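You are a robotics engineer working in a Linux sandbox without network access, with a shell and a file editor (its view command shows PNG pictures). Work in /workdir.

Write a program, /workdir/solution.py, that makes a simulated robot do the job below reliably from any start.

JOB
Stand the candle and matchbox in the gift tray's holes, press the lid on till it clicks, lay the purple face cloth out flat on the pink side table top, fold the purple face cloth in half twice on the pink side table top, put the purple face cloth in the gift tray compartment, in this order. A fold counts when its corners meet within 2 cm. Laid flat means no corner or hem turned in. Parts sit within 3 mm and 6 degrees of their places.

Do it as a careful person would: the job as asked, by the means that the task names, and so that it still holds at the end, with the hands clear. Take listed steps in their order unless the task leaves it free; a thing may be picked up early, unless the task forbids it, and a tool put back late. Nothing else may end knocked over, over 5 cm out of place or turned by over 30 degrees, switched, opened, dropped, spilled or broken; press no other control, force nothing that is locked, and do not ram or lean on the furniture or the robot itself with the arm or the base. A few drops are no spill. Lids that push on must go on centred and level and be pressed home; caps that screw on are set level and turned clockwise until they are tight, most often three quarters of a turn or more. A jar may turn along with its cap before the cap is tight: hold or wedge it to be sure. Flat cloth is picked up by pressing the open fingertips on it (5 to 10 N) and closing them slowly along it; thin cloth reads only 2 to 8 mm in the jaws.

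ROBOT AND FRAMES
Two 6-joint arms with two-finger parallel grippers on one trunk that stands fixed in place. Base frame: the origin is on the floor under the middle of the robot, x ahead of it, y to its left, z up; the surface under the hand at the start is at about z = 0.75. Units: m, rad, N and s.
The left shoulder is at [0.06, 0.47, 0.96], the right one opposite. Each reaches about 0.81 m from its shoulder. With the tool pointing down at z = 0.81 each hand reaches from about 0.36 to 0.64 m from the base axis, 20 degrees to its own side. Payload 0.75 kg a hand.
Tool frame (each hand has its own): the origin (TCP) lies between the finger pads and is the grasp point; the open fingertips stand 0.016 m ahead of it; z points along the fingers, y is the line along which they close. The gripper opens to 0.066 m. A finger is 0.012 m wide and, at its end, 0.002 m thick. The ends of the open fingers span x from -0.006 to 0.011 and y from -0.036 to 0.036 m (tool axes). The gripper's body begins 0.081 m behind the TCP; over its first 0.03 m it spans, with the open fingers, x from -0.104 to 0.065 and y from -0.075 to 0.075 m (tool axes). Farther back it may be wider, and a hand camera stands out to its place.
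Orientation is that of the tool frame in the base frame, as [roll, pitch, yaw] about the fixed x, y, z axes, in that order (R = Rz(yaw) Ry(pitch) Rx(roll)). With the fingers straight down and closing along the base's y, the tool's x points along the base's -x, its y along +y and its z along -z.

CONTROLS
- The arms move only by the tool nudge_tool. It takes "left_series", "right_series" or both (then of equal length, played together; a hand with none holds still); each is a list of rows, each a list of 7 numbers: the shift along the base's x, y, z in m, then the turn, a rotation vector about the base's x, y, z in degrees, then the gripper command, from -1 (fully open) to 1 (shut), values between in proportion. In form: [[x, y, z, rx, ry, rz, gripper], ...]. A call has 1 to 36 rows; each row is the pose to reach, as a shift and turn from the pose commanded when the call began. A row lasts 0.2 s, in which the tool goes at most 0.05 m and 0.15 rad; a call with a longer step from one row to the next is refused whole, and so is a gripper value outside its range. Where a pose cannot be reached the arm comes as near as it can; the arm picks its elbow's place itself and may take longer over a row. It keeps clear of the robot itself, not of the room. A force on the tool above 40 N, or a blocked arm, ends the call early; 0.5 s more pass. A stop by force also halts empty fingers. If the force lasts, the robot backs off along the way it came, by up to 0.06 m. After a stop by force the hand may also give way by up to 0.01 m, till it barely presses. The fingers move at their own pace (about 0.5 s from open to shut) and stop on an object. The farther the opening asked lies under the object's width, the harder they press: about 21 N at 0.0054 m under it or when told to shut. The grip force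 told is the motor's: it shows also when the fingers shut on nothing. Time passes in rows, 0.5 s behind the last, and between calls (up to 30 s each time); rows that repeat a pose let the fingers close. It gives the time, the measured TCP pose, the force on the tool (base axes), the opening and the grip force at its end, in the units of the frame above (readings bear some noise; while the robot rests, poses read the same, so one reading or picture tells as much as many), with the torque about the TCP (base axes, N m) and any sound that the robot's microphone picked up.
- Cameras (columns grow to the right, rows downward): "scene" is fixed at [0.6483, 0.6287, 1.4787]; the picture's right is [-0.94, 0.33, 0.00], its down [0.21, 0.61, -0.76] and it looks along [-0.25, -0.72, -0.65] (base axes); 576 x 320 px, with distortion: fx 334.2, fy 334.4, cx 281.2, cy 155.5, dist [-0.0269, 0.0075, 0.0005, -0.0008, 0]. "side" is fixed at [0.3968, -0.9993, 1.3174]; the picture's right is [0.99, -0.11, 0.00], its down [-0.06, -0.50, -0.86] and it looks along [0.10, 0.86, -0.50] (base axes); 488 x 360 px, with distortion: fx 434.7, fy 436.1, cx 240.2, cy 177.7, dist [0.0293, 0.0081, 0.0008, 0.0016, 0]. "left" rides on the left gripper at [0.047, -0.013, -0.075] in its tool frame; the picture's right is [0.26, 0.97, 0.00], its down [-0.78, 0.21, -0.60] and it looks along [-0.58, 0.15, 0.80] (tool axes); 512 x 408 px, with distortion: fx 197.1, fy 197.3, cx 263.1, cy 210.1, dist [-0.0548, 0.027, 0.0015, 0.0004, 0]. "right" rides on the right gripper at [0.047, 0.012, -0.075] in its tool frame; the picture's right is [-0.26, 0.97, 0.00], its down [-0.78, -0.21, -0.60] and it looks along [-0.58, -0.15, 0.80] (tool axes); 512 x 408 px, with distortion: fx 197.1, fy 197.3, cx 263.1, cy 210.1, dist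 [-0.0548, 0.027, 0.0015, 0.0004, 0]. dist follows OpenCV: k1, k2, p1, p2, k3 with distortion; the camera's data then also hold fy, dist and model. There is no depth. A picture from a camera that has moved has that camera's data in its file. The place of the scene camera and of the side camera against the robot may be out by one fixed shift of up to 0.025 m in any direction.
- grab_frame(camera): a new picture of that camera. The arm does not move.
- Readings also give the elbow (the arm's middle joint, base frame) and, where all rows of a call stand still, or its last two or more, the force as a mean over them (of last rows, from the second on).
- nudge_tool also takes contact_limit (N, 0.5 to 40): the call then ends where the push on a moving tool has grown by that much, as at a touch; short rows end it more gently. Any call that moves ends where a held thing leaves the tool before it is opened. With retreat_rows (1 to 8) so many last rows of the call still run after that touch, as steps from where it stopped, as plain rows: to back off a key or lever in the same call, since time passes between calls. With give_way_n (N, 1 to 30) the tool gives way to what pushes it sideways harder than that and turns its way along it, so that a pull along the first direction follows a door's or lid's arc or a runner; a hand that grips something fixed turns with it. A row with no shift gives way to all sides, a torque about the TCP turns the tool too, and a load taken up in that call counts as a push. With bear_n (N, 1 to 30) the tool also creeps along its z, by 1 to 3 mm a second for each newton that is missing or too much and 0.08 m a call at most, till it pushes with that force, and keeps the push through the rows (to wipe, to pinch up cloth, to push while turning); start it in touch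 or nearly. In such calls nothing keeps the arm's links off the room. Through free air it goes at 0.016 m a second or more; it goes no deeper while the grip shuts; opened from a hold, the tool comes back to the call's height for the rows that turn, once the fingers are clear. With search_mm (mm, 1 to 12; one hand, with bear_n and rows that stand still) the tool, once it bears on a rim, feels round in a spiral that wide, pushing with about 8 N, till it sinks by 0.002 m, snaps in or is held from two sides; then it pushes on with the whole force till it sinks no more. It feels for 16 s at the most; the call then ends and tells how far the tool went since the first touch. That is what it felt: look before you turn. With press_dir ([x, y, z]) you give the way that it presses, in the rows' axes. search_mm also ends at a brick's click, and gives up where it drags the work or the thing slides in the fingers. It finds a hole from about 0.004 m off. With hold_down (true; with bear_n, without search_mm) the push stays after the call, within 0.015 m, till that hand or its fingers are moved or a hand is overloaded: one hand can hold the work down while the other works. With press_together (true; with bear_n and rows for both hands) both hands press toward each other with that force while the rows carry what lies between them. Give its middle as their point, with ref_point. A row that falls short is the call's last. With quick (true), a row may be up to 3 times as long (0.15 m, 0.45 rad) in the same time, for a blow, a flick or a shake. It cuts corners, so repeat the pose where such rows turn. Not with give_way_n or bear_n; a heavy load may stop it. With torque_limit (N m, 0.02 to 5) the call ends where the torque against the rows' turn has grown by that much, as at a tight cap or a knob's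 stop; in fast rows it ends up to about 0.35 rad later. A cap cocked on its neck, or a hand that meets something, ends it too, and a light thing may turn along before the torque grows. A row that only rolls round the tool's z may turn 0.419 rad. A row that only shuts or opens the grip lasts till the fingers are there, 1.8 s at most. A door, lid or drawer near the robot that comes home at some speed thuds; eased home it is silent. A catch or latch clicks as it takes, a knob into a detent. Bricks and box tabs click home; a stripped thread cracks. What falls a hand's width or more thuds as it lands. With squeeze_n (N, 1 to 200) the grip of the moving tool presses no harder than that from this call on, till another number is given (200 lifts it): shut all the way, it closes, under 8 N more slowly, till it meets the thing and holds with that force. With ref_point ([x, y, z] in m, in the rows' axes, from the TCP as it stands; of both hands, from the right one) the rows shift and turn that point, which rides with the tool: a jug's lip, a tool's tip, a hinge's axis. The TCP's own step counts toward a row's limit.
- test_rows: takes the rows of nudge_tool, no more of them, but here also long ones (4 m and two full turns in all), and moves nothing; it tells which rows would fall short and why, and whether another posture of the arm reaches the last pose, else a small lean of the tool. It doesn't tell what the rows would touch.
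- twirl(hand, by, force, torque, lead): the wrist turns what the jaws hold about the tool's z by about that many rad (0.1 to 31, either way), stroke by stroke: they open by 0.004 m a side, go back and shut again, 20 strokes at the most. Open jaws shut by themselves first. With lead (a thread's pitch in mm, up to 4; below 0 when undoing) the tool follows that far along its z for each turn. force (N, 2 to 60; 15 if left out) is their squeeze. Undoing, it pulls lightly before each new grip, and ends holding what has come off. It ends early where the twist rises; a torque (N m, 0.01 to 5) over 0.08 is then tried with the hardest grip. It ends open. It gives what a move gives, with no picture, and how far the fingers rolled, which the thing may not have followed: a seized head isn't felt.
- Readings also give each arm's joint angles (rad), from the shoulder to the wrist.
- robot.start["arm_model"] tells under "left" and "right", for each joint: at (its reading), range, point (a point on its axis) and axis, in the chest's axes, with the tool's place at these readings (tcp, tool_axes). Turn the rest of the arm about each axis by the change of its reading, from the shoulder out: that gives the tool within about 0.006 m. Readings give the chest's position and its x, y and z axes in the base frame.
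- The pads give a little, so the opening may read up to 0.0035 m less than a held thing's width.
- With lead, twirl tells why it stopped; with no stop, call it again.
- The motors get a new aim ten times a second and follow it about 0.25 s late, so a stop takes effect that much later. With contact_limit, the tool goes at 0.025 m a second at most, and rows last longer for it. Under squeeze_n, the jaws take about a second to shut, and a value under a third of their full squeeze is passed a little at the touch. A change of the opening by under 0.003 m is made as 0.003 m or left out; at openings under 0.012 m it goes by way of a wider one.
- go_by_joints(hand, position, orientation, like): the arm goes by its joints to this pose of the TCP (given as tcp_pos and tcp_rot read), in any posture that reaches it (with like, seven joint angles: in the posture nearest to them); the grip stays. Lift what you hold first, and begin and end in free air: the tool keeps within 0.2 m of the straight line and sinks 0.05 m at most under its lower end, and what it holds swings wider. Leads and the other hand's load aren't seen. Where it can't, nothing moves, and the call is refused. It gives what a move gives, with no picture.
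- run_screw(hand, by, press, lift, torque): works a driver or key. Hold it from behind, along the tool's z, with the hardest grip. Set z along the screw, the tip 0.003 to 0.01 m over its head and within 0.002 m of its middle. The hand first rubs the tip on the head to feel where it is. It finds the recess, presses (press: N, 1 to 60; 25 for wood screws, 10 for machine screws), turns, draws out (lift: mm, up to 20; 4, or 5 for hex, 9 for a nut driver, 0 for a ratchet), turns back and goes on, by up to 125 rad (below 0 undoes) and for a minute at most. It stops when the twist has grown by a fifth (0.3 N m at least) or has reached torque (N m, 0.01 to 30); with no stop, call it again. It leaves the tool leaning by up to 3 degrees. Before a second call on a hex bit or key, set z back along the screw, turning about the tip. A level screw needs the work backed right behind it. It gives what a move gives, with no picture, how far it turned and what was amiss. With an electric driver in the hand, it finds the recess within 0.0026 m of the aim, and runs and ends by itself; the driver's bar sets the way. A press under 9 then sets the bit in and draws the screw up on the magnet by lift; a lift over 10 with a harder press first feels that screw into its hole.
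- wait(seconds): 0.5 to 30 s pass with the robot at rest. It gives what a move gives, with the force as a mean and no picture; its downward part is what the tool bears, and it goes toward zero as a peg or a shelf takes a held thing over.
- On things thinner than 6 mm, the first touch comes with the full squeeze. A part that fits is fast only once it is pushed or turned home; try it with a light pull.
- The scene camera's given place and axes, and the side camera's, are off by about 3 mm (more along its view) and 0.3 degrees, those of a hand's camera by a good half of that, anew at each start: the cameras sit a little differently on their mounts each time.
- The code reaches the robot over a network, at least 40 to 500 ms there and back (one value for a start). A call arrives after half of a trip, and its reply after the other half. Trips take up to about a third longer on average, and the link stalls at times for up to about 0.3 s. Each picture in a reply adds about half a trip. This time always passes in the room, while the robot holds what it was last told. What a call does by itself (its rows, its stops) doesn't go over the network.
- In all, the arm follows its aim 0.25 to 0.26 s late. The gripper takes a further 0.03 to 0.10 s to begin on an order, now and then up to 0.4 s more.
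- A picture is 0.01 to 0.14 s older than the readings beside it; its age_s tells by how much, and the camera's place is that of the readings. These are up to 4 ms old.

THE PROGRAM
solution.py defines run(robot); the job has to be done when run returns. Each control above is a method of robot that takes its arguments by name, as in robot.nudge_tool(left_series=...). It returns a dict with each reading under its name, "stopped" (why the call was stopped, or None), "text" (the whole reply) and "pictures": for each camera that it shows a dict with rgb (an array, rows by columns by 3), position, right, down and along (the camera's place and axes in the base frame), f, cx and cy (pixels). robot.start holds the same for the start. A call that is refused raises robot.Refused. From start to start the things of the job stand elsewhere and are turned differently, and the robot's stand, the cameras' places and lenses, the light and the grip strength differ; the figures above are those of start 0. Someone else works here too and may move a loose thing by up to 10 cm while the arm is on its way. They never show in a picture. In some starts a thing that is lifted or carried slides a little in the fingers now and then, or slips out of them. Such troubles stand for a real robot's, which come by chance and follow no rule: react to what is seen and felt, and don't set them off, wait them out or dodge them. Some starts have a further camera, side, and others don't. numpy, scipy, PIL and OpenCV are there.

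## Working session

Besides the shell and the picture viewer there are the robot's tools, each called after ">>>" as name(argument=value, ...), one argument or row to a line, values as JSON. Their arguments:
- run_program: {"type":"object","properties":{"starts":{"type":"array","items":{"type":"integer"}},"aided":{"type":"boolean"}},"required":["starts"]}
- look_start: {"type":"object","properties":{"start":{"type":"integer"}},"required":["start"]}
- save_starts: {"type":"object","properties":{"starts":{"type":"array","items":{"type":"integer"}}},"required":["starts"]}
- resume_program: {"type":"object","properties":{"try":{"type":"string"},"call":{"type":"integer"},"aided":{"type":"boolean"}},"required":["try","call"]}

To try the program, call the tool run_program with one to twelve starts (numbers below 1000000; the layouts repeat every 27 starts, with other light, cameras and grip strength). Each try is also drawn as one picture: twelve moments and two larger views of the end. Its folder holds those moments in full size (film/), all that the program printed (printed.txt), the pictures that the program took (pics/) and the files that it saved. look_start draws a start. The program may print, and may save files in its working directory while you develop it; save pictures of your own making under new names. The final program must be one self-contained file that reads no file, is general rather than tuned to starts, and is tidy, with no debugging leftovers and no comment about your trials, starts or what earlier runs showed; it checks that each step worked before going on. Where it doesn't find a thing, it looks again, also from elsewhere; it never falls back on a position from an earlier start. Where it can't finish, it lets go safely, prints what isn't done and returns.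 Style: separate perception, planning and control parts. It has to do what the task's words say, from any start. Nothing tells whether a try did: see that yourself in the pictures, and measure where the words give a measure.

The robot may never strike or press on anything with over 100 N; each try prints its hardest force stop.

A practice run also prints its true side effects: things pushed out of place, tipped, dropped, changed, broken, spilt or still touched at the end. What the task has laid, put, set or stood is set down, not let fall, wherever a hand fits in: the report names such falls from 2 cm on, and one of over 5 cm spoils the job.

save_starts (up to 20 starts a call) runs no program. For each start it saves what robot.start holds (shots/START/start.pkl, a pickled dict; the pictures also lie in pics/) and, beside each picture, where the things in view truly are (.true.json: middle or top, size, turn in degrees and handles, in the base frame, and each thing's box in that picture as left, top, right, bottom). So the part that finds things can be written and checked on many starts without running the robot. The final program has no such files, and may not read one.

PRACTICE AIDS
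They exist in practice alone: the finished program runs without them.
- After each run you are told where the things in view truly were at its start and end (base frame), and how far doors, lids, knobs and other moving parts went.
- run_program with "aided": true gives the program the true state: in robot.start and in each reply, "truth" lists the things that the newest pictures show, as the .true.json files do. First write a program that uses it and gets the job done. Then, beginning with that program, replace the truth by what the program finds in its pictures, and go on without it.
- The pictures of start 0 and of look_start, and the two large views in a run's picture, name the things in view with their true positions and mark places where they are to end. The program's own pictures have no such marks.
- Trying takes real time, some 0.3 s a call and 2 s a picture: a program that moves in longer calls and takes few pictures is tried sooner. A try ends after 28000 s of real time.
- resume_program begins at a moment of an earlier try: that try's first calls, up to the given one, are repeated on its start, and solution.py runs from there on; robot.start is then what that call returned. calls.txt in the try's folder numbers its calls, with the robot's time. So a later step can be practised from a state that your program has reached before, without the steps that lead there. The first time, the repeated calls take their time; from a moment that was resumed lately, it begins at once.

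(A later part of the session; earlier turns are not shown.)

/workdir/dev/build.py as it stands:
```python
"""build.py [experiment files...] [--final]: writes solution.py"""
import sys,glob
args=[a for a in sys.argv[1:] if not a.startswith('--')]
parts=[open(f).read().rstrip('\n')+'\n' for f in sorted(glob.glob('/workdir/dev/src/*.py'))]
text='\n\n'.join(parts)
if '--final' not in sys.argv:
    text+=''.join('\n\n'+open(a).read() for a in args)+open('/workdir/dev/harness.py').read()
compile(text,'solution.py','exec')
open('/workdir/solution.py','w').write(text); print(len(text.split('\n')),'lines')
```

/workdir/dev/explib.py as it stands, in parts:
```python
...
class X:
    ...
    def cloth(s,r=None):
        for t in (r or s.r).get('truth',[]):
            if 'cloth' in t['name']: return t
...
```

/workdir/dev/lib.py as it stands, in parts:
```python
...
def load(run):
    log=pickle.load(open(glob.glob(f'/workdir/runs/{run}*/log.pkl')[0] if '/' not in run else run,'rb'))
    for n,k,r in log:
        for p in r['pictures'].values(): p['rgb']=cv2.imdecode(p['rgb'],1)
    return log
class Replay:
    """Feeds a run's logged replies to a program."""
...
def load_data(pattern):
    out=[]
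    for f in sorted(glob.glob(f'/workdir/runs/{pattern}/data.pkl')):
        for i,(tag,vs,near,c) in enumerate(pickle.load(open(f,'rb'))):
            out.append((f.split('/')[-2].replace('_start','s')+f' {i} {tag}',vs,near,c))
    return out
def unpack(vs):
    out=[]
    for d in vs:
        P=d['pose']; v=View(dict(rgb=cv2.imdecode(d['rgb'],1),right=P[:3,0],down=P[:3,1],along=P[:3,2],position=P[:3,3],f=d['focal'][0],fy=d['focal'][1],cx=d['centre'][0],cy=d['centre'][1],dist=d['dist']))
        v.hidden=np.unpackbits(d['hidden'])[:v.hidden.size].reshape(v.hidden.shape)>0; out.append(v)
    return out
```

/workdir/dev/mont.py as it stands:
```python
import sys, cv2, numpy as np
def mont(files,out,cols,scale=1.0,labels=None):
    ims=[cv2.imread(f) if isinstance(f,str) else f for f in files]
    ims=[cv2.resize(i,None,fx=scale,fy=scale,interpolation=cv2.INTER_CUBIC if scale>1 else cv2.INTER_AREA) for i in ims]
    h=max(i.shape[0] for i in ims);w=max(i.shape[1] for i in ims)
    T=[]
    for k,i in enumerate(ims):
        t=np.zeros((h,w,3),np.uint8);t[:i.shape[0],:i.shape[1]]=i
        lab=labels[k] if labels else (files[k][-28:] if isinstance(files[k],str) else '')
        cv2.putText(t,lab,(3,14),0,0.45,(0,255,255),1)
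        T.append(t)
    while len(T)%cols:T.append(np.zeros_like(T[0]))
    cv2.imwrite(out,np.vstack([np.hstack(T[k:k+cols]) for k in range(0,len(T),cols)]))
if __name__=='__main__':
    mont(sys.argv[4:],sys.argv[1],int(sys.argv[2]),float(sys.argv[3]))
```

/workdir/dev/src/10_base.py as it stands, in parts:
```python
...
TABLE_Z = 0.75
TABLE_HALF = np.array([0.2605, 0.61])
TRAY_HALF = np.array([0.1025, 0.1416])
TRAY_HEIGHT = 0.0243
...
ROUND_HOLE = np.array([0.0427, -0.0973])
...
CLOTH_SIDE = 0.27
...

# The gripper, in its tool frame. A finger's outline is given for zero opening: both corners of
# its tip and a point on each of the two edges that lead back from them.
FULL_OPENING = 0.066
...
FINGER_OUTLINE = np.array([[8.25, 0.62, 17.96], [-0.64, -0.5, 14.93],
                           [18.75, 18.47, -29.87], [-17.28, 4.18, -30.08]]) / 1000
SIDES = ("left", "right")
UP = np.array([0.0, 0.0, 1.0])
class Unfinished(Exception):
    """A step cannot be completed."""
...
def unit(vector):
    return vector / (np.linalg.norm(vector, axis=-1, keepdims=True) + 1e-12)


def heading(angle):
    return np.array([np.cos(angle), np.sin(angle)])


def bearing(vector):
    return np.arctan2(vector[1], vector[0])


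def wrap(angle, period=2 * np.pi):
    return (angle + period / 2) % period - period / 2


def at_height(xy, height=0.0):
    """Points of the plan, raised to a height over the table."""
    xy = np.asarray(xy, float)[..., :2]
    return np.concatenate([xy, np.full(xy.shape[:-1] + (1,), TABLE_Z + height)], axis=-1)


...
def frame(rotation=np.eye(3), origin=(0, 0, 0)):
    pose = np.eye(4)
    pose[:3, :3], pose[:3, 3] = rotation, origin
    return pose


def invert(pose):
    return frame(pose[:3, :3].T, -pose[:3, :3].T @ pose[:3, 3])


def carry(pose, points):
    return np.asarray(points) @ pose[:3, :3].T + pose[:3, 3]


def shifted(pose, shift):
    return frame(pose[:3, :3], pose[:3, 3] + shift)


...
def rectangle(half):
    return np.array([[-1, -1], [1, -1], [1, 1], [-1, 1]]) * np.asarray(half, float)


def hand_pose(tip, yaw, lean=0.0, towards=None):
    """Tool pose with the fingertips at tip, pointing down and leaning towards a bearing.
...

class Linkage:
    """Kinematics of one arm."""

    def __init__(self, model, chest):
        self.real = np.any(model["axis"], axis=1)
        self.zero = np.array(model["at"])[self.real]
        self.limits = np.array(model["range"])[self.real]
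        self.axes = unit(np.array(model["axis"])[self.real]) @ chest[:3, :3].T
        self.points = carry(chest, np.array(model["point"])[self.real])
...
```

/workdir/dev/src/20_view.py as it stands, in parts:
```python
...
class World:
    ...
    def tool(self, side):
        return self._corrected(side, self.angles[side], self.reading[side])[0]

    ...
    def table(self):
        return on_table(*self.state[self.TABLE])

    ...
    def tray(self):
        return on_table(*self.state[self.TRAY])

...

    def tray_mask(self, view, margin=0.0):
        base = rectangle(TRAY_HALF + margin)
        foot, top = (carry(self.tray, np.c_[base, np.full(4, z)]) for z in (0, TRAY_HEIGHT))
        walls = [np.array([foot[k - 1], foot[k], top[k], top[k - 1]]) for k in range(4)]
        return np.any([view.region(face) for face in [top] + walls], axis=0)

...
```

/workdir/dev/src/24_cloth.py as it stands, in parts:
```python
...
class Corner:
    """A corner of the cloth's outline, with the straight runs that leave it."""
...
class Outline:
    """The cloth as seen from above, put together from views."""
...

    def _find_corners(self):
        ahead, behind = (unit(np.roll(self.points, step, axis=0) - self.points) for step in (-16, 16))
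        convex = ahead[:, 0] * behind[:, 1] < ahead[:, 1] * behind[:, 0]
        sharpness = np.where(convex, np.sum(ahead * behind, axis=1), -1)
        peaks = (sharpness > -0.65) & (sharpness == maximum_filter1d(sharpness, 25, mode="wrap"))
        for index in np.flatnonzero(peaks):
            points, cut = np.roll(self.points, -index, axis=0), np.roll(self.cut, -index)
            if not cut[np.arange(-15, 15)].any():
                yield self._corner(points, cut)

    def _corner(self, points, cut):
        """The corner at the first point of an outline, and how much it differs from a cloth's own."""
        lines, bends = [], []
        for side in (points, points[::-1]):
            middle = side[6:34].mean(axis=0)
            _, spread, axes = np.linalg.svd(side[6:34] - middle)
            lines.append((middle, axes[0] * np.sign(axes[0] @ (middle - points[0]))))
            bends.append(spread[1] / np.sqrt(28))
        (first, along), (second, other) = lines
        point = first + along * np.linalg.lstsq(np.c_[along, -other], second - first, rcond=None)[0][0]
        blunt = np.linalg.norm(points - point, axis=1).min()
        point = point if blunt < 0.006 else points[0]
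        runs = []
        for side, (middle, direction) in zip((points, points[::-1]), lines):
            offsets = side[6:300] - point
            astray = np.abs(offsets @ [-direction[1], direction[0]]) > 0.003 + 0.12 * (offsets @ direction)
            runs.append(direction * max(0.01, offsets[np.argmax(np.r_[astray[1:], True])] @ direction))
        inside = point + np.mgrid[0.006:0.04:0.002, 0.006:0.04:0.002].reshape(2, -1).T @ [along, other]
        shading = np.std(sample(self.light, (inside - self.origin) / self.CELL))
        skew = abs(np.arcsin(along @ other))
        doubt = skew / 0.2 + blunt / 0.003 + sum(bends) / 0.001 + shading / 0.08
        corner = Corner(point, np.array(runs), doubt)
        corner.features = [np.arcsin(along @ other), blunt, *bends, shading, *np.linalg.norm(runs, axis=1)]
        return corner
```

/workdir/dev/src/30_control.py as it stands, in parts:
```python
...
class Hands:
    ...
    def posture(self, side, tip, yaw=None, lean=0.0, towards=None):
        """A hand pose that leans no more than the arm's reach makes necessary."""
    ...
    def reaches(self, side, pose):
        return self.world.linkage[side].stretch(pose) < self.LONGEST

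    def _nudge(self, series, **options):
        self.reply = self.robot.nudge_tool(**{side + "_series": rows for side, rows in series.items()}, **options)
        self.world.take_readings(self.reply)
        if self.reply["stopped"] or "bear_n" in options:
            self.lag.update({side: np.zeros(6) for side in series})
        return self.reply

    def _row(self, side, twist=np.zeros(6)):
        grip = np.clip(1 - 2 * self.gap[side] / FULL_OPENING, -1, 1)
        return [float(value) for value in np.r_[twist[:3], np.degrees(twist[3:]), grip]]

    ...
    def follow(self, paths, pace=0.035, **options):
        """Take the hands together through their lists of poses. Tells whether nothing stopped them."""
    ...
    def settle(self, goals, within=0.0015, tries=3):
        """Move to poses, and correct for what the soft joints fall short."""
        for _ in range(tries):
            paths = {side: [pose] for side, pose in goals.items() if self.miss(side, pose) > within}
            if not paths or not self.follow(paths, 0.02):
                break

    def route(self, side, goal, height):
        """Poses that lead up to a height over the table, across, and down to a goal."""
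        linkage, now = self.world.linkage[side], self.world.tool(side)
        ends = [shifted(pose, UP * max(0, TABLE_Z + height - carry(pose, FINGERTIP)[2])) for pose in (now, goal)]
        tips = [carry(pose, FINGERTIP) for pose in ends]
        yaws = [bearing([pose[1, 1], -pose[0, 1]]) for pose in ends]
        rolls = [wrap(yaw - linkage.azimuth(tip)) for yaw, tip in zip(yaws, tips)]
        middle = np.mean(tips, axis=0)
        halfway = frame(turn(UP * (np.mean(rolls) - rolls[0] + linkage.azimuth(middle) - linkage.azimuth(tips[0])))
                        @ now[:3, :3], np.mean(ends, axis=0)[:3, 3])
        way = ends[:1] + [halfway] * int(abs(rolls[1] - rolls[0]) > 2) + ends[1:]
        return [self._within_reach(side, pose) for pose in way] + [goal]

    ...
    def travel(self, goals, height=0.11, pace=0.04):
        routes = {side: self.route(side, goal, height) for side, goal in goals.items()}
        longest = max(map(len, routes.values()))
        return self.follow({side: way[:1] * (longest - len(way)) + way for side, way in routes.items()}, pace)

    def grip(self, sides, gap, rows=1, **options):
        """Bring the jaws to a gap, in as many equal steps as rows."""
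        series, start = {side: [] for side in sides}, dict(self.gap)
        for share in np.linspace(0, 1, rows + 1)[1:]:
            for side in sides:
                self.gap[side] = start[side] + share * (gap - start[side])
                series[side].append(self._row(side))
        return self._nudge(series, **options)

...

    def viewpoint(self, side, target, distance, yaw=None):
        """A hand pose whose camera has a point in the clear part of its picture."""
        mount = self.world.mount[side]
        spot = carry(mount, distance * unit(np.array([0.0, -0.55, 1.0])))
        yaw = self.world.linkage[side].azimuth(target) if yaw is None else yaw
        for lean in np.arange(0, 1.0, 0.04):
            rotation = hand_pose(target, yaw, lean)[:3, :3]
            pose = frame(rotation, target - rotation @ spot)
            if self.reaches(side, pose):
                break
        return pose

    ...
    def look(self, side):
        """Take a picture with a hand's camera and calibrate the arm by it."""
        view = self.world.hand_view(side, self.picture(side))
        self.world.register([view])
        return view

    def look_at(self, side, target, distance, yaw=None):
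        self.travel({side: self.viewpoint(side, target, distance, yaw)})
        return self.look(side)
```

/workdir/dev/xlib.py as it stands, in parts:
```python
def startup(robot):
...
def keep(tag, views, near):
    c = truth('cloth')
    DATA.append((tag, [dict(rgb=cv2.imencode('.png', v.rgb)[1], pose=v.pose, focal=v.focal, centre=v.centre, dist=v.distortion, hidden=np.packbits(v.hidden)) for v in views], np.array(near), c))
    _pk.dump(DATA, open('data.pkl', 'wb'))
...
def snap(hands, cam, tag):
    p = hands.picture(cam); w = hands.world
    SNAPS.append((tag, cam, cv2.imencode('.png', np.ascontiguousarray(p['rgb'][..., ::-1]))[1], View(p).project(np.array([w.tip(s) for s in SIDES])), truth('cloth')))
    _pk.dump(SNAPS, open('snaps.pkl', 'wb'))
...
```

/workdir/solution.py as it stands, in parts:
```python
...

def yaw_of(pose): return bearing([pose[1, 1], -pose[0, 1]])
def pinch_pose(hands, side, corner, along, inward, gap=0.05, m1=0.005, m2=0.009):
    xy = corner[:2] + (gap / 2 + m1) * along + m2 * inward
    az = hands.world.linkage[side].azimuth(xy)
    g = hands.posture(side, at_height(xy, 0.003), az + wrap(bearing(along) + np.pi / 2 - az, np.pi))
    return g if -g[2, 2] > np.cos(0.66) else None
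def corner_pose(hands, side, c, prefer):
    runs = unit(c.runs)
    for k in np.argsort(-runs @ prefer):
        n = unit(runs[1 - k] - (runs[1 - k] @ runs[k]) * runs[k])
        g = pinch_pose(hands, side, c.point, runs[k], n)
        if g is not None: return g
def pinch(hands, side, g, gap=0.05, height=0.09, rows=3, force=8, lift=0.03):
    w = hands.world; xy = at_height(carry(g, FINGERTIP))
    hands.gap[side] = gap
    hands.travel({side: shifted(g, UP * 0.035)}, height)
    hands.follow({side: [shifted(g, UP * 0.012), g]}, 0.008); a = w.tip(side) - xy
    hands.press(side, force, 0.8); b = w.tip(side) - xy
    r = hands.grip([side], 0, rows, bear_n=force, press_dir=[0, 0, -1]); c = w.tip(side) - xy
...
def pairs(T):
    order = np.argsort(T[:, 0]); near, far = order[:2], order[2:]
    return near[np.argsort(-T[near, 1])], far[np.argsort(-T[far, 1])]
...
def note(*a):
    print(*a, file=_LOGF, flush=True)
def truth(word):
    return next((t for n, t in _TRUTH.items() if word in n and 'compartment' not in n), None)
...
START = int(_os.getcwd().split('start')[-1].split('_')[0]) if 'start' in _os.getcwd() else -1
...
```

View /workdir/dev/m.png

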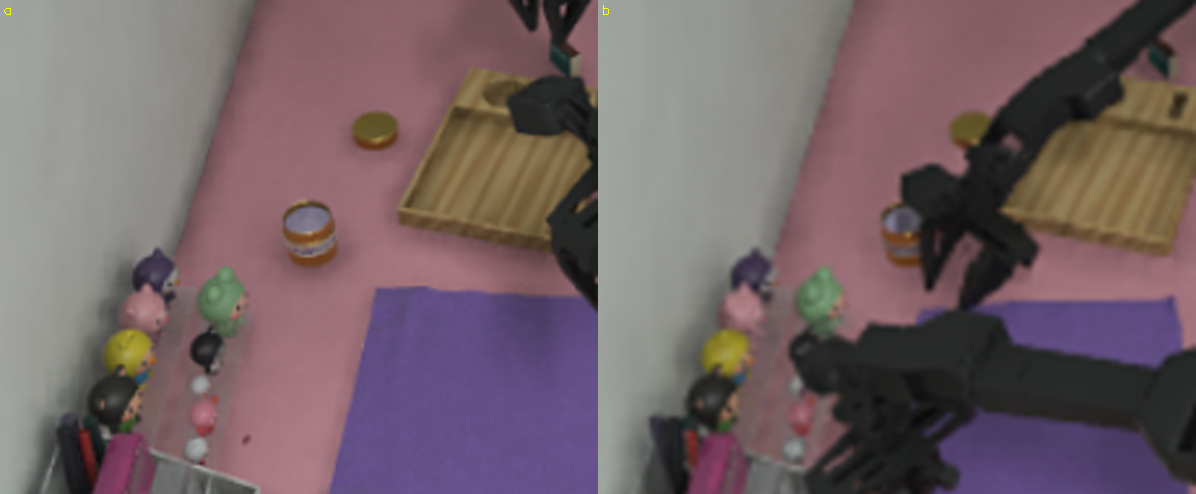

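```bash
cd /workdir; python3 - <<'E'
import re
p='dev/src/10_base.py'; s=open(p).read()
s=s.replace('''SIDES = ("left", "right")''','''HAND_BODY = np.array([[0.065, 0.02], [0.02, 0.075], [-0.02, 0.075], [-0.055, 0.03], [-0.104, 0.02]])
SIDES = ("left", "right")''')
s=s.replace('''class Linkage:''','''def yaw_of(pose):
    return bearing([pose[1, 1], -pose[0, 1]])


def hand_points(pose, gap):
    """Points that outline a hand's fingers and body."""
    finger = np.concatenate(np.linspace(FINGER_OUTLINE[:2], FINGER_OUTLINE[2:], 5)) + [0, gap / 2, 0]
    half = np.concatenate([finger] + [np.c_[HAND_BODY, np.full(len(HAND_BODY), z)] for z in (-0.081, -0.12)])
    return carry(pose, np.r_[half, half * [1, -1, 1]])


def distance_between(poses, gap=0.0):
    """The room that is left between the two hands."""
    left, right = (hand_points(poses[side], gap) for side in SIDES)
    return np.linalg.norm(left[:, None] - right, axis=2).min()


class Linkage:''')
open(p,'w').write(s)

p='dev/src/20_view.py'; s=open(p).read()
s=s.replace('''    def tray_mask(self''','''    def is_free(self, points):
        """Whether points keep clear of the packed tray, the ornaments, the wall and the robot's platform."""
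        (x, y, z), (u, v, _) = (carry(invert(pose), points).T for pose in (self.table, self.tray))
        over_tray = (np.abs(u) < TRAY_HALF[0] + 0.008) & (np.abs(v) < TRAY_HALF[1] + 0.008)
        tops = [over_tray * np.where(v < ROUND_HOLE[1] + 0.04, 0.07, TRAY_HEIGHT + 0.006),
                (points[:, 0] < PLATFORM[0]) * PLATFORM[1]]
        tops += [(x > from_x) * (y > from_y) * top for from_x, from_y, top in CLUTTER]
        return np.all(np.maximum(z, 0) >= np.max(tops, axis=0))

    def tray_mask(self''')
open(p,'w').write(s)
p='dev/src/10_base.py'; s=open(p).read()
s=s.replace('''# The gripper, in its tool frame.''','''# What the hands keep clear of: the front and the height of the robot's platform, and the parts
# of the table, in its frame, from an x and a y on, that hold other things up to a height.
PLATFORM = (0.205, 0.135)
CLUTTER = [(0.135, 0.075, 0.11), (0.09, 0.29, 0.13), (-0.3, 0.52, 0.06), (0.25, -1.0, 1.0)]

# The gripper, in its tool frame.''')
s=s.replace('''# its tip and a point on each of the two edges that lead back from them.''','''# its tip and a point on each of the two edges that lead back from them. The body's is one half.''')
open(p,'w').write(s)

p='dev/src/30_control.py'; s=open(p).read()
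s=s.replace('''        yaws = [bearing([pose[1, 1], -pose[0, 1]]) for pose in ends]
        rolls = [wrap(yaw - linkage.azimuth(tip)) for yaw, tip in zip(yaws, tips)]''','''        rolls = [wrap(yaw_of(pose) - linkage.azimuth(tip)) for pose, tip in zip(ends, tips)]''')
a=s.index('    def grip(self'); b=s.index('    def viewpoint')
s=s[:a]+'''    def shift(self, sides, shift, pace=0.02):
        return self.follow({side: [shifted(self.world.tool(side), shift)] for side in sides}, pace)

    def grip(self, sides, gap, rows=1, drift=None, **options):
        """Bring the jaws to a gap, in as many equal steps as rows, while each hand drifts by a shift."""
        series, start = {side: [] for side in sides}, dict(self.gap)
        for share in np.linspace(0, 1, rows + 1)[1:]:
            for side in sides:
                self.gap[side] = start[side] + share * (gap - start[side])
                series[side].append(self._row(side, share * np.r_[drift[side] if drift else np.zeros(3), 0, 0, 0]))
        return self._nudge(series, **options)

    def press(self, sides, force, seconds=1.0, **options):
        """Creep straight down and bear on what is there."""
        series = {side: [self._row(side)] * int(np.ceil(seconds / 0.2)) for side in sides}
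        return self._nudge(series, bear_n=force, press_dir=[0, 0, -1], **options)

    def pinch(self, side, pose, inward):
        """Press the open fingertips on cloth and draw the outer one up to the inner one."""
        self.follow({side: [shifted(pose, UP * 0.025), shifted(pose, UP * 0.012), pose]}, 0.012)
        self.press([side], 7, 0.8)
        self.grip([side], 0, 4, {side: np.r_[inward * self.gap[side] / 2, 0]}, bear_n=7, press_dir=[0, 0, -1])
        self.grip([side], 0)
        self.shift([side], UP * 0.035)
        return self.holds(side)

    def holds(self, side):
        return self.world.opening[side] > self.gap[side] + 0.0012

'''+s[b:]
open(p,'w').write(s)

p='dev/src/24_cloth.py'; s=open(p).read()
s=s.replace('''    def _find_corners(self):''','''    def corner_near(self, point, within):
        near = [corner for corner in self.corners if np.linalg.norm(corner.point - point) < within]
        return min(near, key=lambda corner: np.linalg.norm(corner.point - point), default=None)

    def box(self):
        """Corners of the rectangle that the outline's straight parts lie on, counter-clockwise."""
        corners = cv2.boxPoints(cv2.minAreaRect(np.float32(self.points))).astype(float)
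        corners = corners[np.argsort(np.arctan2(*(corners - corners.mean(axis=0)).T[::-1]))]
        for _ in range(2):
            lines = []
            for a, b in zip(corners, np.roll(corners, -1, axis=0)):
                along, across = (self.points - a) @ (b - a) / np.sum((b - a) ** 2), (self.points - a) @ left_of(b - a)
                close = (np.abs(along - 0.5) < 0.42) & (across < 0.03)
                slope, offset = np.polyfit(along[close], across[close], 1) if close.sum() > 20 else (0, 0)
                lines.append((a + offset * left_of(b - a), b - a + slope * left_of(b - a)))
            corners = np.array([crossing(*lines[k - 1], *lines[k]) for k in range(4)])
        return corners

    def misfit(self, corners):
        """The greatest distance between the outline and a polygon, either way."""
        polygon = np.concatenate([np.linspace(a, b, 100) for a, b in zip(corners, np.roll(corners, -1, axis=0))])
        distances = np.linalg.norm(polygon[:, None] - self.points[::2], axis=2)
        return max(distances.min(axis=0).max(), distances.min(axis=1).max())

    def _find_corners(self):''')
s=s.replace('''        point = first + along * np.linalg.lstsq(np.c_[along, -other], second - first, rcond=None)[0][0]
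''','''        point = crossing(first, along, second, other)
''').replace("offsets @ [-direction[1], direction[0]]","offsets @ left_of(direction)")
open(p,'w').write(s)
p='dev/src/10_base.py'; s=open(p).read()
s=s.replace('''def wrap(''','''def left_of(vector):
    return unit(np.array([-vector[1], vector[0]]))


def crossing(point, direction, other_point, other_direction):
    share = np.linalg.lstsq(np.c_[direction, -other_direction], other_point - point, rcond=None)[0][0]
    return point + share * direction


def wrap(''')
open(p,'w').write(s)
E
cat > dev/src/44_cloth_plan.py <<'E'
@dataclass
class Pinch:
    """A way to pick up cloth: the inner finger presses on spot, and the outer one comes along inward."""

    side: str
    corner: Corner
    spot: np.ndarray
    inward: np.ndarray
    gap: float
    pose: np.ndarray


class ClothWork:
    """Brings the cloth over to the free part of the table, flattens it, folds it and packs it."""

    GAP, DEPTH, MARGIN = 0.048, 0.038, 0.006
    MOST_LEAN = 0.64
    HANG = 0.32

    def __init__(self, hands):
        self.hands, self.world = hands, hands.world
        self.chance = np.random.default_rng(0)
        self.near = None
        wall = carry(invert(self.world.table), carry(self.world.tray, at_height(rectangle(TRAY_HALF), -TABLE_Z)))
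        self.origin = np.array([-TABLE_HALF[0], wall[:, 1].max()])

    def place(self, depth, across):
        """A point of the plan by its distances from the table's near edge and from the tray."""
        return carry(self.world.table, np.r_[self.origin + [depth, across], 0])[:2]

    def measure(self, points):
        """The reverse of place."""
        return carry(invert(self.world.table), at_height(points))[..., :2] - self.origin

    # ---- Looking

    def parked(self, side):
        return self.hands.posture(side, at_height(self.place(0.1, 0.42 if side == "left" else -0.17), 0.2))

    def survey(self):
        """The cloth's outline, from as many views as it takes."""
        hands = self.hands
        side, other = SIDES if self.measure(self.near)[1] > -0.1 else SIDES[::-1]
        hands.gap[side] = FULL_OPENING
        hands.travel({side: hands.viewpoint(side, at_height(self.near), 0.42), other: self.parked(other)})
        views = [hands.look(side)]
        outline = Outline(views, self.near)
        while outline.area and not outline.whole and len(views) < 3:
            views.append(hands.look_at(side, at_height(outline.points[outline.cut].mean(axis=0)), 0.36))
            outline = Outline(views, outline.middle)
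        outline.views = views
        if outline.area:
            self.near = outline.middle
        return outline

    # ---- Picking up and letting go

    def plan_pinch(self, side, corner, wanted=None, gap=GAP):
        """The pinch at a corner that the hand can make with its jaws closing nearest to a direction."""
        first, second = unit(corner.runs)
        wanted = corner.inward if wanted is None else wanted
        options = [(share, unit(first + share * (second - first))) for share in np.linspace(0, 1, 9)]
        for share, inward in sorted(options, key=lambda option: -option[1] @ wanted):
            aside = unit(corner.inward - (corner.inward @ inward) * inward) * abs(2 * share - 1)
            spot = corner.point + self.DEPTH * inward + self.MARGIN * aside
            pinch = self.pinch_at(side, corner, spot, inward, gap)
            if pinch:
                return pinch
        return None

    def pinch_at(self, side, corner, spot, inward, gap):
        middle = spot - inward * gap / 2
        azimuth = self.world.linkage[side].azimuth(middle)
        yaw = azimuth + wrap(bearing(inward) + np.pi / 2 - azimuth, np.pi)
        if self.measure(spot)[0] < 0.008:
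            return None
        for lean in sorted(np.arange(-0.4, self.MOST_LEAN + 0.01, 0.04), key=abs):
            pose = hand_pose(at_height(middle, 0.003), yaw, lean)
            shut = shifted(pose, np.r_[spot - middle, 0.02])
            if (self.hands.reaches(side, pose) and self.hands.reaches(side, shut)
                    and self.world.is_free(np.r_[hand_points(pose, gap), hand_points(shut, 0)])):
                return Pinch(side, corner, spot, inward, gap, pose)
        return None

    def hover(self, pinches):
        hands = self.hands
        hands.gap.update({pinch.side: pinch.gap for pinch in pinches})
        goals = {side: self.parked(side) for side in SIDES}
        goals.update({pinch.side: shifted(pinch.pose, -0.065 * pinch.pose[:3, 2]) for pinch in pinches})
        return hands.travel(goals)

    def pick_up(self, pinches):
        """Make the pinches, each after a close look. Returns them as made, or None with the hands empty."""
        made = []
        self.hover(pinches)
        for pinch in pinches:
            view = self.hands.look(pinch.side)
            corner = Outline([view], pinch.corner.point).corner_near(pinch.corner.point, 0.025)
            close = corner and self.plan_pinch(pinch.side, corner, pinch.inward, pinch.gap)
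            self.dev_close(view, pinch, close)
            made.append(close or pinch)
            if not self.hands.pinch(pinch.side, made[-1].pose, made[-1].inward):
                self.let_go([pinch.side for pinch in made])
                return None
        return made

    def let_go(self, sides, sweep=np.zeros(2), gap=0.045):
        """Open the jaws, brush along the table by sweep and lift the hands."""
        hands = self.hands
        hands.grip(sides, gap)
        poses = {side: shifted(self.world.tool(side), np.r_[sweep, 0]) for side in sides}
        hands.follow({side: [pose, shifted(pose, UP * 0.02 - 0.05 * pose[:3, 2])] for side, pose in poses.items()}, 0.02)

    def holding(self, side, point, height, yaw, lean=0.0):
        """The most upright free pose with the fingertips over a point, leaning away from the shoulder."""
        tip = at_height(point, height)
        azimuth = self.world.linkage[side].azimuth(tip)
        poses = [hand_pose(tip, yaw, angle, azimuth)
                 for angle in sorted(np.arange(-0.4, 0.95, 0.03), key=lambda angle: abs(angle - lean))]
        poses = [pose for pose in poses if self.hands.reaches(side, pose)] or poses[-1:]
        return next((pose for pose in poses if self.world.is_free(hand_points(pose, 0.02))), poses[0])

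    def holding_both(self, middle, hem, height, yaws):
        """Poses for both hands at the ends of a hem, leaning apart if they need the room."""
        for lean in np.arange(0.1, 0.8, 0.1):
            poses = {side: self.holding(side, middle + sign * hem / 2, height, yaws[side], lean)
                     for side, sign in zip(SIDES, (1, -1))}
            if distance_between(poses) > 0.055:
                break
        return poses

    def carry_both(self, steps, pace=0.03):
        """Take both hands through a list of pose pairs. Tells whether both still hold the cloth."""
        self.hands.follow({side: [step[side] for step in steps] for side in SIDES}, pace)
        return all(map(self.hands.holds, SIDES))

    def hem(self):
        return (self.world.tip("left") - self.world.tip("right"))[:2]

    # ---- Flattening

    def lay_by_corner(self, side):
        """Lift the cloth by the one point that a hand holds, and trail it out over the free part of the table."""
        start = self.world.tip(side)[:2]
        over, end = ((self.place(0.23, 0.2), self.place(0.07, 0.07)) if side == "right"
                     else (self.place(0.25, 0.3), self.place(0.08, 0.08)))
        rest = self.place(0.3, -0.2) if self.measure(start)[1] < -0.2 else (start + over) / 2
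        way = [(start, 0.3), (rest, 0.43), (over, 0.38), (over + 0.25 * (end - over), 0.31),
               (over + 0.65 * (end - over), 0.14), (end, 0.018)]
        azimuth = self.world.linkage[side].azimuth
        self.hands.follow({side: [self.holding(side, point, height, azimuth(point)) for point, height in way]}, 0.03)
        if self.hands.holds(side):
            self.near = (over + end) / 2
        else:
            self.near = self.world.tip(side)[:2]
        self.let_go([side])

    def stretch(self):
        """Move the hands apart until the cloth between them stops them. Returns the span."""
        spans = [np.linalg.norm(self.hem())]
        while spans[-1] < 0.35 and all(map(self.hands.holds, SIDES)):
            self.hands.shift(["left"], np.r_[0.012 * unit(self.hem()), 0], 0.004)
            spans.append(np.linalg.norm(self.hem()))
            if len(spans) > 2 and spans[-1] - spans[-2] < 0.007:
                break
        self.dev_note("STRETCH", np.round(np.array(spans) * 1e3))
        return spans[-1] - 0.004

    def spread(self):
        """Hang the cloth from both hands, pull its top edge straight and draw it over the table's edge."""
        world = self.world
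        hem, start = self.hem(), (world.tip("left") + world.tip("right"))[:2] / 2
        across = self.place(0, 1) - self.place(0, 0)
        swing, span = wrap(bearing(across) - bearing(hem)), np.linalg.norm(hem)
        hang = self.place(0.14, 0.062 + min(span, 0.2) / 2)
        first = {side: yaw_of(world.tool(side)) for side in SIDES}
        yaws = {side: np.clip(wrap(first[side] + swing), *limits)
                for side, limits in zip(SIDES, ((-1.6, 0.8), (-0.8, 1.6)))}
        steps = [self.holding_both(start + share * (hang - start),
                                   heading(bearing(hem) + share * swing) * (span - share * max(0.01, span - 0.2)), height,
                                   {side: first[side] + share * (yaws[side] - first[side]) for side in SIDES})
                 for share, height in ((0.05, 0.08), (0.3, 0.2), (0.6, 0.28), (1, self.HANG))]
        if self.carry_both(steps):
            span = self.stretch()
            way = [(-0.015, 0.31), (-0.015, 0.13), (0.1, 0.04), (0.24, 0.025), (0.265, self.LAY_END)]
            steps = [self.holding_both(self.place(depth, 0.062 + span / 2), span * across, height, yaws)
                     for depth, height in way]
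        if all(map(self.hands.holds, SIDES)) and self.carry_both(steps):
            self.near = self.place(0.16, 0.062 + span / 2)
            return self.let_go(SIDES, self.place(self.LAY_SWEEP, 0) - self.place(0, 0))
        self.dev_note("LOST")
        self.recover()

    LAY_END, LAY_SWEEP = 0.016, 0.02

    def recover(self):
        """Lay the cloth down after a hand has lost it."""
        holders = [side for side in SIDES if self.hands.holds(side)][:1]
        empty = [side for side in SIDES if side not in holders]
        self.hands.grip(empty, 0.045)
        self.hands.travel({side: self.parked(side) for side in empty}, 0.2)
        for side in holders:
            self.lay_by_corner(side)

    def rate_pair(self, a, b):
        """How likely it is that holding two corners leads to a flat cloth."""
        between = b.point - a.point
        length = np.linalg.norm(between)
        run = sum(min(length, max(corner.runs @ way * (unit(corner.runs) @ way > 0.96)))
                  for corner, way in ((a, unit(between)), (b, -unit(between))))
        is_hem = np.exp(-((length - CLOTH_SIDE) / 0.015) ** 2) * (0.4 + run / length)
        return 2.5 * is_hem + 8 * min(length, 0.25) - 2.0 * (length > 0.29) - 0.25 * (min(a.doubt, 9) + min(b.doubt, 9))

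    def choose_pair(self, outline, luck):
        """Pinches for both hands at the most promising two corners, or None."""
        options = {side: [self.plan_pinch(side, corner) for corner in outline.corners] for side in SIDES}
        best, choice = -np.inf, None
        for right in filter(None, options["right"]):
            for left in filter(None, options["left"]):
                hem = left.spot - right.spot
                if np.linalg.norm(hem) < 0.13 or hem[1] < -0.03:
                    continue
                poses = {pinch.side: shifted(pinch.pose, np.r_[pinch.inward * pinch.gap / 2, 0]) for pinch in (left, right)}
                score = self.rate_pair(right.corner, left.corner) + 0.3 * unit(hem)[1] + luck * self.chance.normal()
                if score > best and distance_between(poses, self.GAP) > 0.045:
                    best, choice = score, [right, left]
        return choice

    def flat_corners(self, outline):
        """The cloth's corners if it lies flat, from the near right one counter-clockwise, or None."""
        if not outline.whole:
            return None
        corners = outline.box()
        sides = np.linalg.norm(corners - np.roll(corners, 1, axis=0), axis=1)
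        self.dev_note("BOX", np.round(sides * 1e3), round(outline.misfit(corners) * 1e3, 1))
        if sides.min() < CLOTH_SIDE - 0.011 or outline.misfit(corners) > 0.009:
            return None
        return np.roll(corners, -np.argmin(self.measure(corners).sum(axis=1)), axis=0)

    def flatten(self):
        stale = 0
        for _ in range(14):
            outline = self.survey()
            self.dev_survey(outline)
            corners = self.flat_corners(outline)
            if corners is not None and self.fold_pinches(corners):
                return corners
            stale += 1
            pair = self.choose_pair(outline, 0.2 * stale) if stale < 4 else None
            if pair:
                if self.pick_up(pair):
                    self.spread()
                continue
            stale = 0
            singles = [self.plan_pinch(side, corner) for corner in outline.corners for side in SIDES]
            single = min(filter(None, singles), key=lambda pinch: pinch.corner.doubt + self.chance.normal())
            if self.pick_up([single]):
                self.lay_by_corner(single.side)
        raise Unfinished("the cloth does not lie flat")

    # ---- Folding

    FOLD_TURN, FOLD_END, FOLD_SWEEP, FOLD_SHORT, FOLD_GAP = 0.5, 0.014, 0.0, 0.0, 0.045

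    def fold_pinches(self, corners):
        """Pinches for the two far corners, or None."""
        pinches = []
        for side, (near, far, other) in (("right", corners[[0, 1, 2]]), ("left", corners[[3, 2, 1]])):
            corner = Corner(far, np.array([other - far, near - far]), 0.0)
            pinches.append(self.plan_pinch(side, corner, unit((1 - self.FOLD_TURN) * (other - far) + self.FOLD_TURN * (near - far))))
        return pinches if all(pinches) else None

    def fold_over(self, pinches, targets, way):
        """Carry pinched cloth in an arc to its targets and let it go."""
        paths = {}
        for pinch, target in zip(pinches, targets):
            target = target - self.FOLD_SHORT * way
            paths[pinch.side] = [self.holding(pinch.side, pinch.spot + share * (target - pinch.spot), height, yaw_of(pinch.pose))
                                 for share, height in ((0.12, 0.05), (0.45, 0.08), (0.75, self.FOLD_END + 0.025), (1, self.FOLD_END))]
        self.hands.follow(paths, 0.02)
        held = all(map(self.hands.holds, paths))
        self.hands.settle({side: path[-1] for side, path in paths.items()}, 0.003, 1)
        self.dev_held(paths)
        self.let_go(list(paths), self.FOLD_SWEEP * way, self.FOLD_GAP)
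        return held

    def first_fold(self, corners):
        pinches = self.pick_up(self.fold_pinches(corners))
        if not pinches:
            return False
        way = unit(corners[0] + corners[3] - corners[1] - corners[2])
        offsets = [pinch.spot - pinch.corner.point for pinch in pinches]
        targets = [near + offset - 2 * (offset @ way) * way for near, offset in zip(corners[[0, 3]], offsets)]
        self.near = corners.mean(axis=0) + way * CLOTH_SIDE / 4
        return self.fold_over(pinches, targets, way)

    SECOND = "along"

    def second_fold(self, corners):
        start, end = corners[2:].mean(axis=0), corners[:2].mean(axis=0)
        way, hem = unit(end - start), unit(corners[2] - corners[3])
        if self.SECOND == "along":
            pinch = self.pinch_at("left", None, start + 0.01 * way + 0.03 * hem, hem, 0.06)
        else:
            pinch = self.pinch_at("left", None, start + 0.042 * way, way, 0.054)
        self.hover([pinch])
        self.hands.look("left")
        if not self.hands.pinch("left", pinch.pose, pinch.inward * (self.SECOND != "along")):
            self.let_go(["left"])
            return False
        if self.SECOND == "along":
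            pinch.spot = start + 0.01 * way
        self.near = corners.mean(axis=0) + way * CLOTH_SIDE / 4
        return self.fold_over([pinch], [end - (pinch.spot - start)], way)
E
cat > dev/ylib.py <<'E'
def _T(): return np.array(truth('cloth')['own_corners'])
def _close(self, view, pinch, close):
    T = _T()[:, :2]; e = T - pinch.corner.point; k = np.argmin(np.linalg.norm(e, axis=1))
    note('CLOSE', pinch.side, 'corner', k, np.round(e[k] * 1e3), None if not close else (np.round((T[k] - close.corner.point) * 1e3), round(close.corner.doubt, 1)), 'lean', round(float(np.arccos(-pinch.pose[2, 2])), 2), 'yaw', round(float(np.degrees(yaw_of(pinch.pose)))))
def _survey(self, o, tag='survey'):
    keep(tag, o.views, self.near); c = truth('cloth'); note('SURVEY', tag, len(o.views), c['lies_open'], c['top_z'], np.round(self.measure(_T()[:, :2]) * 1e3).ravel())
def _held(self, paths):
    self.tips = {s: self.world.tip(s) for s in paths}
    if getattr(self, 'snapping', 0): snap(self.hands, list(paths)[-1], f'{START} held')
ClothWork.dev_close, ClothWork.dev_survey, ClothWork.dev_held = _close, _survey, _held
ClothWork.dev_note = lambda self, *a: note(*a)
def order(self, c): return np.roll(c, -np.argmin(self.measure(c).sum(axis=1)), axis=0)
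E
cat > dev/e7.py <<'E'
def run(robot):
    w, hands = startup(robot); cw = ClothWork(hands); cw.near = _T()[:, :2].mean(0); cw.snapping = 1
    variants = [(t, e, s, g) for t in (0.5, 1.0, 0.0) for e, s, g in ((0.014, 0, 0.045), (0.014, 0.035, 0.03))]
    for loop in range(3):
        if robot.n > 380: break
        corners = cw.flatten(); T0 = _T(); idx = [np.argmin(np.linalg.norm(T0[:, :2] - c, axis=1)) for c in corners]
        note('FLAT', robot.n, truth('cloth')['lies_open'], np.round((T0[idx, :2] - corners) * 1e3).ravel())
        cw.FOLD_TURN, cw.FOLD_END, cw.FOLD_SWEEP, cw.FOLD_GAP = v = variants[(START + 2 * loop) % 6]
        ok = cw.fold_pinches(corners) and cw.first_fold(corners); cw.FOLD_TURN = 0.5
        if not ok: note('FOLD1 failed', v); continue
        o = cw.survey(); cw.dev_survey(o, f'f1 {v[0]} {v[2]}'); T = _T()[idx]
        note('FOLD1', robot.n, v, 'gap', np.round((T[[1, 2]] - T[[0, 3]]) * 1e3).ravel(), 'slid', np.round((T - T0[idx])[[0, 3], :2] * 1e3).ravel())
        cw.SECOND = ('along', 'across')[(START // 2 + loop) % 2]; cw.FOLD_END = 0.018
        if not cw.second_fold(order(cw, o.box())): note('FOLD2 failed', cw.SECOND); continue
        o = cw.survey(); cw.dev_survey(o, f'f2 {cw.SECOND} {v[2]}'); T2 = _T()[idx]
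        note('FOLD2', robot.n, cw.SECOND, v, 'gap', np.round((T2[[2, 3]] - T2[[1, 0]]) * 1e3).ravel(), 'slid', np.round((T2 - T)[[0, 1], :2] * 1e3).ravel())
E
python3 dev/build.py dev/xlib.py dev/ylib.py dev/e7.py; python3 -c "import ast;ast.parse(open('solution.py').read())"
```

```text
1470 lines
```

```bash
cd /workdir; cat > dev/t24.py <<'E'
exec(open('dev/lib.py').read())
import types
log=load('011_start2'); _TRUTH={}
note=lambda *a:None; truth=lambda w:None; import pickle as _pk
exec(open('dev/xlib.py').read())
w,hands=startup(Replay(log))
cw=ClothWork(hands); ClothWork.dev_note=lambda s,*a:None; print(cw.origin,cw.place(0,0))
good=avail=n=0
for tag,vs,near,c in load_data('01[01]*'):
    if 'survey' not in tag: continue
    t0=time.time(); o=Outline(unpack(vs),near); T=np.array(c['own_corners'])[:,:2]
    def ident(cn):
        d=np.linalg.norm(T-cn.point,axis=1); return int(np.argmin(d)) if d.min()<0.015 else None
    ids=[ident(k) for k in o.corners]
    p=cw.choose_pair(o,0); f=cw.flat_corners(o)
    print(tag,c['lies_open'],ids,[ident(k.corner) for k in p] if p else None,[round(k.corner.doubt,1) for k in p] if p else '',round(np.linalg.norm(p[0].corner.point-p[1].corner.point),3) if p else '','FLAT' if f is not None else '',np.round(np.linalg.norm(o.box()-np.roll(o.box(),1,0),axis=1)*1e3),round(o.misfit(o.box())*1e3),round(time.time()-t0,1))
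E
python3 dev/t24.py
```

```text
[-0.26  0.02] [ 0.26 -0.04]
010s2 0 survey 0.39 [3, None, None, None] [3, None] [np.float64(1.9), np.float64(2.7)] 0.243  [298. 173. 151. 173.] 31 0.2
010s2 1 survey 0.77 [0, None, None, None] [0, None] [np.float64(2.1), np.float64(3.1)] 0.335  [289. 227. 262. 198.] 23 0.3
010s2 2 survey 0.71 [1, None, 0] [None, 0] [np.float64(2.9), np.float64(3.2)] 0.324  [236. 240. 200. 252.] 11 0.2
010s2 3 survey 0.31 [2, None, 3, 0, None] [None, None] [np.float64(4.9), np.float64(2.8)] 0.25  [286. 100. 199. 134.] 40 0.2
010s2 4 survey 0.24 [2, None, 3, None, None, None] None    [154. 154. 170.  79.] 29 0.2
010s2 5 survey 0.25 [2, None, None, None, None] None    [152. 145. 178.  97.] 29 0.2
010s7 0 survey 0.37 [None, 3, None, 1] None    [168. 150. 258. 153.] 26 0.2
010s7 1 survey 0.42 [2, None, 0, 3, 3] [2, None] [np.float64(2.6), np.float64(2.9)] 0.307  [288. 107. 252. 121.] 21 0.3
010s9 0 survey 0.36 [None, 3] None    [262.  95. 201. 172.] 21 0.1
010s9 1 survey 0.43 [2, None, None, None, None] [2, None] [np.float64(1.2), np.float64(5.7)] 0.266  [213. 172. 243. 113.] 34 0.2
010s9 2 survey 0.43 [2, None, None, None, None, None] [2, None] [np.float64(1.3), np.float64(5.2)] 0.264  [224. 168. 235. 115.] 33 0.2
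010s9 3 survey 0.44 [2, None, None, None, None] [2, None] [np.float64(2.2), np.float64(5.2)] 0.261  [219. 165. 242. 117.] 40 0.2
010s9 4 survey 0.43 [2, None, None, None] [2, None] [np.float64(1.6), np.float64(6.0)] 0.263  [216. 163. 244. 121.] 43 0.2
010s9 5 survey 0.62 [3, 0, None, None, 2, 1] [3, 0] [np.float64(1.2), np.float64(1.4)] 0.275  [276. 232. 261. 118.] 16 0.2
010s9 6 survey 0.62 [0, 3, None, None, 2, 1] [3, 0] [np.float64(1.8), np.float64(1.7)] 0.272  [274. 228. 274. 120.] 13 0.3
010s9 7 survey 0.65 [0, 3, None, None, 2, 1] [3, 0] [np.float64(2.0), np.float64(1.3)] 0.27  [280. 227. 270. 130.] 13 0.2
010s9 8 survey 0.69 [0, 3, None, 2, 1] [3, 0] [np.float64(2.2), np.float64(1.4)] 0.27  [279. 219. 269. 154.] 13 0.3
010s9 9 survey 0.71 [0, 3, None, 2, 1] [3, 0] [np.float64(2.2), np.float64(1.6)] 0.266  [276. 215. 268. 173.] 15 0.3
010s9 10 survey 0.72 [0, 3, None, 2, 1] [3, 0] [np.float64(3.3), np.float64(1.4)] 0.264  [282. 215. 267. 175.] 15 0.4
010s9 11 survey 0.72 [0, 3, None, 2, 1] [3, 0] [np.float64(3.3), np.float64(1.7)] 0.264  [283. 215. 268. 177.] 14 0.4
010s9 12 survey 0.72 [0, 3, None, 2, 1] [3, 0] [np.float64(2.8), np.float64(1.3)] 0.265  [283. 216. 268. 176.] 14 0.3
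010s9 13 survey 0.72 [0, 3, None, 2, 1] [2, 3] [np.float64(6.2), np.float64(2.7)] 0.189  [282. 215. 268. 178.] 14 0.3
010s9 14 survey 0.72 [0, 3, None, 2, 1] [2, 3] [np.float64(4.5), np.float64(3.4)] 0.193  [270. 221. 270. 179.] 14 0.3
010s9 15 survey 0.72 [0, 3, 2, None, 1] None    [272. 219. 267. 180.] 19 0.4
010s9 16 survey 0.73 [0, 3, 1, None, 2] [3, 0] [np.float64(2.1), np.float64(1.6)] 0.268  [273. 224. 268. 177.] 20 0.4
010s9 17 survey 0.73 [0, 3, 1, 2, 2] [3, 0] [np.float64(2.8), np.float64(1.7)] 0.265  [276. 225. 271. 177.] 18 0.3
010s9 18 survey 0.74 [0, 3, None, 1, None] [3, 0] [np.float64(4.1), np.float64(1.9)] 0.266  [278. 226. 271. 177.] 18 0.3
010s9 19 survey 0.73 [0, 3, 2, 1, None] [3, 0] [np.float64(4.2), np.float64(1.6)] 0.264  [277. 226. 271. 179.] 17 0.3
010s9 20 survey 0.74 [0, 3, 1, 2] [3, 0] [np.float64(2.7), np.float64(1.9)] 0.265  [270. 225. 269. 184.] 18 0.2
010s9 21 survey 0.41 [0, None, 2, 3, None] [2, 0] [np.float64(5.4), np.float64(3.4)] 0.348  [350. 170. 202. 132.] 37 0.3
010s9 22 survey 0.99 [1, 0, 3] [3, 0] [np.float64(2.0), np.float64(1.9)] 0.274  [273. 273. 271. 277.] 5 0.2
010s9 23 survey 0.85 [3, 0, None] None    [284. 177. 285. 299.] 27 0.2
010s9 24 survey 0.85 [2, 1, None, None, None] [2, 1] [np.float64(2.0), np.float64(2.4)] 0.277  [272. 235. 276. 223.] 8 0.2
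010s9 25 survey 0.83 [2, None, 1, None] [2, 1] [np.float64(2.1), np.float64(2.6)] 0.27  [276. 235. 271. 223.] 7 0.2
010s9 26 survey 0.83 [None, 2, 1, None, None] [2, 1] [np.float64(2.4), np.float64(2.6)] 0.27  [275. 233. 273. 221.] 8 0.3
010s9 27 survey 0.84 [2, None, 1, None] [2, 1] [np.float64(1.7), np.float64(2.6)] 0.269  [276. 232. 271. 220.] 8 0.3
010s9 28 survey 0.83 [None, 1, 2, None, None] [2, 1] [np.float64(2.9), np.float64(2.8)] 0.268  [276. 233. 273. 221.] 9 0.4
010s9 29 survey 0.83 [2, 1, None, None] [2, 1] [np.float64(2.1), np.float64(2.5)] 0.268  [276. 233. 272. 220.] 7 0.3
010s9 30 survey 0.83 [1, None, 2, None, None] [2, 1] [np.float64(2.6), np.float64(2.2)] 0.267  [273. 232. 272. 223.] 9 0.4
010s9 31 survey 0.83 [2, 1, None, 3] [2, 1] [np.float64(2.3), np.float64(2.4)] 0.269  [268. 232. 274. 223.] 9 0.3
010s9 32 survey 0.82 [1, None, 2, None, 3] [2, 1] [np.float64(2.7), np.float64(2.4)] 0.269  [264. 232. 277. 224.] 10 0.4
010s9 33 survey 0.82 [1, None, 2, 3, 3] [2, 1] [np.float64(3.0), np.float64(2.5)] 0.272  [260. 230. 275. 225.] 10 0.3
010s9 34 survey 0.29 [None, None, None, None] None    [183. 149. 173. 104.] 10 0.2
011s12 0 survey 0.32 [None, 0, None, None] None    [265. 166. 170. 133.] 39 0.3
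011s12 1 survey 0.32 [None, 0, None, None] None    [257. 139. 201. 133.] 48 0.3
011s12 2 survey 0.34 [None, None, None] None    [245. 127. 227. 141.] 60 0.2
011s12 3 survey 0.37 [None, 3] None    [250.  95. 265. 149.] 54 0.2
011s12 4 survey 0.54 [2, 3] None    [210. 296. 361.   9.] 80 0.1
011s12 5 survey 0.98 [1, 0] [0, 1] [np.float64(2.1), np.float64(1.8)] 0.276  [267. 266. 278. 269.] 27 0.2
011s12 6 survey 0.99 [2, 0, 3, 1] [0, 1] [np.float64(2.5), np.float64(3.6)] 0.273 FLAT [280. 269. 276. 277.] 4 0.2
011s2 0 survey 0.35 [1, None, 3] [None, 1] [np.float64(3.7), np.float64(2.2)] 0.283  [245. 101. 256. 117.] 24 0.1
011s2 1 survey 0.49 [2, 3, None, 1] [2, 1] [np.float64(1.9), np.float64(6.9)] 0.249  [247. 248. 202. 162.] 32 0.1
011s2 2 survey 0.49 [2, 1, 3] [2, 1] [np.float64(1.9), np.float64(7.1)] 0.249  [246. 243. 175. 185.] 30 0.1
011s2 3 survey 0.71 [3, 1, None, None] [3, 1] [np.float64(1.7), np.float64(5.0)] 0.315  [239. 259. 183. 243.] 11 0.2
011s2 4 survey 0.48 [None, 3, 1] [3, 1] [np.float64(5.3), np.float64(8.7)] 0.298  [268. 205. 207. 137.] 28 0.1
011s2 5 survey 0.48 [None, 3, 1] [None, 1] [np.float64(2.1), np.float64(8.0)] 0.233  [262. 201. 218. 126.] 32 0.1
011s2 6 survey 0.47 [None, None, 1, None, 0, None, None, None, None] [0, 1] [np.float64(9.7), np.float64(8.5)] 0.205  [181. 120. 183. 140.] 32 0.2
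011s7 0 survey 0.37 [2, 0, None] [2, 0] [np.float64(2.9), np.float64(4.4)] 0.315  [279. 118. 240. 111.] 23 0.2
011s7 1 survey 0.38 [2, 0, None] [0, 2] [np.float64(8.4), np.float64(1.3)] 0.343  [329. 105. 284. 120.] 56 0.1
011s7 2 survey 0.48 [2, None, None, None, 3, None] [None, None] [np.float64(8.4), np.float64(3.2)] 0.284  [359. 217. 182. 166.] 83 0.3
011s7 3 survey 0.49 [2, None, 1, 0, None] [1, 2] [np.float64(5.6), np.float64(3.6)] 0.216  [366. 265. 267.   3.] 36 0.1
011s7 4 survey 0.7 [2, None, 1, 0] [None, 2] [np.float64(2.2), np.float64(1.7)] 0.265  [239. 203. 207. 265.] 32 0.2
011s7 5 survey 0.91 [2, 1, None, None] [None, 1] [np.float64(10.2), np.float64(2.4)] 0.267  [287. 224. 255. 285.] 14 0.3
011s7 6 survey 0.93 [1, None, None] [None, 1] [np.float64(2.8), np.float64(2.0)] 0.275  [274. 230. 275. 285.] 20 0.2
011s9 0 survey 0.35 [1, None, 3] None    [150. 241. 122. 201.] 23 0.1
011s9 1 survey 0.45 [2, 3, None] None    [183. 285. 190. 155.] 25 0.1
011s9 2 survey 0.45 [None, None, 0, 0, 2] [None, 0] [np.float64(3.0), np.float64(5.1)] 0.286  [209. 217. 258. 208.] 37 0.2
011s9 3 survey 0.7 [0, None, None, 2] [None, 0] [np.float64(2.3), np.float64(1.8)] 0.264  [236. 207. 211. 265.] 31 0.2
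011s9 4 survey 0.91 [2, 3, None, 0] [2, 3] [np.float64(2.4), np.float64(2.5)] 0.273  [270. 243. 277. 248.] 6 0.2
011s9 5 survey 0.9 [0, 3, 2, None] [2, 3] [np.float64(2.3), np.float64(2.1)] 0.266  [276. 245. 266. 253.] 5 0.2
011s9 6 survey 0.96 [0, 3, 2, None] [2, 3] [np.float64(2.2), np.float64(2.1)] 0.269  [281. 233. 273. 286.] 13 0.3
011s9 7 survey 0.98 [3, 0, 2, 1] [1, 2] [np.float64(3.0), np.float64(2.6)] 0.262 FLAT [263. 266. 275. 278.] 7 0.2
011s9 8 survey 0.95 [0, 2, 1, 3] [0, 1] [np.float64(1.7), np.float64(3.1)] 0.265  [278. 278. 264. 251.] 19 0.2
011s9 9 survey 0.96 [2, 3, 0, 1] [3, 2] [np.float64(1.7), np.float64(1.3)] 0.275  [277. 271. 276. 245.] 9 0.2
```

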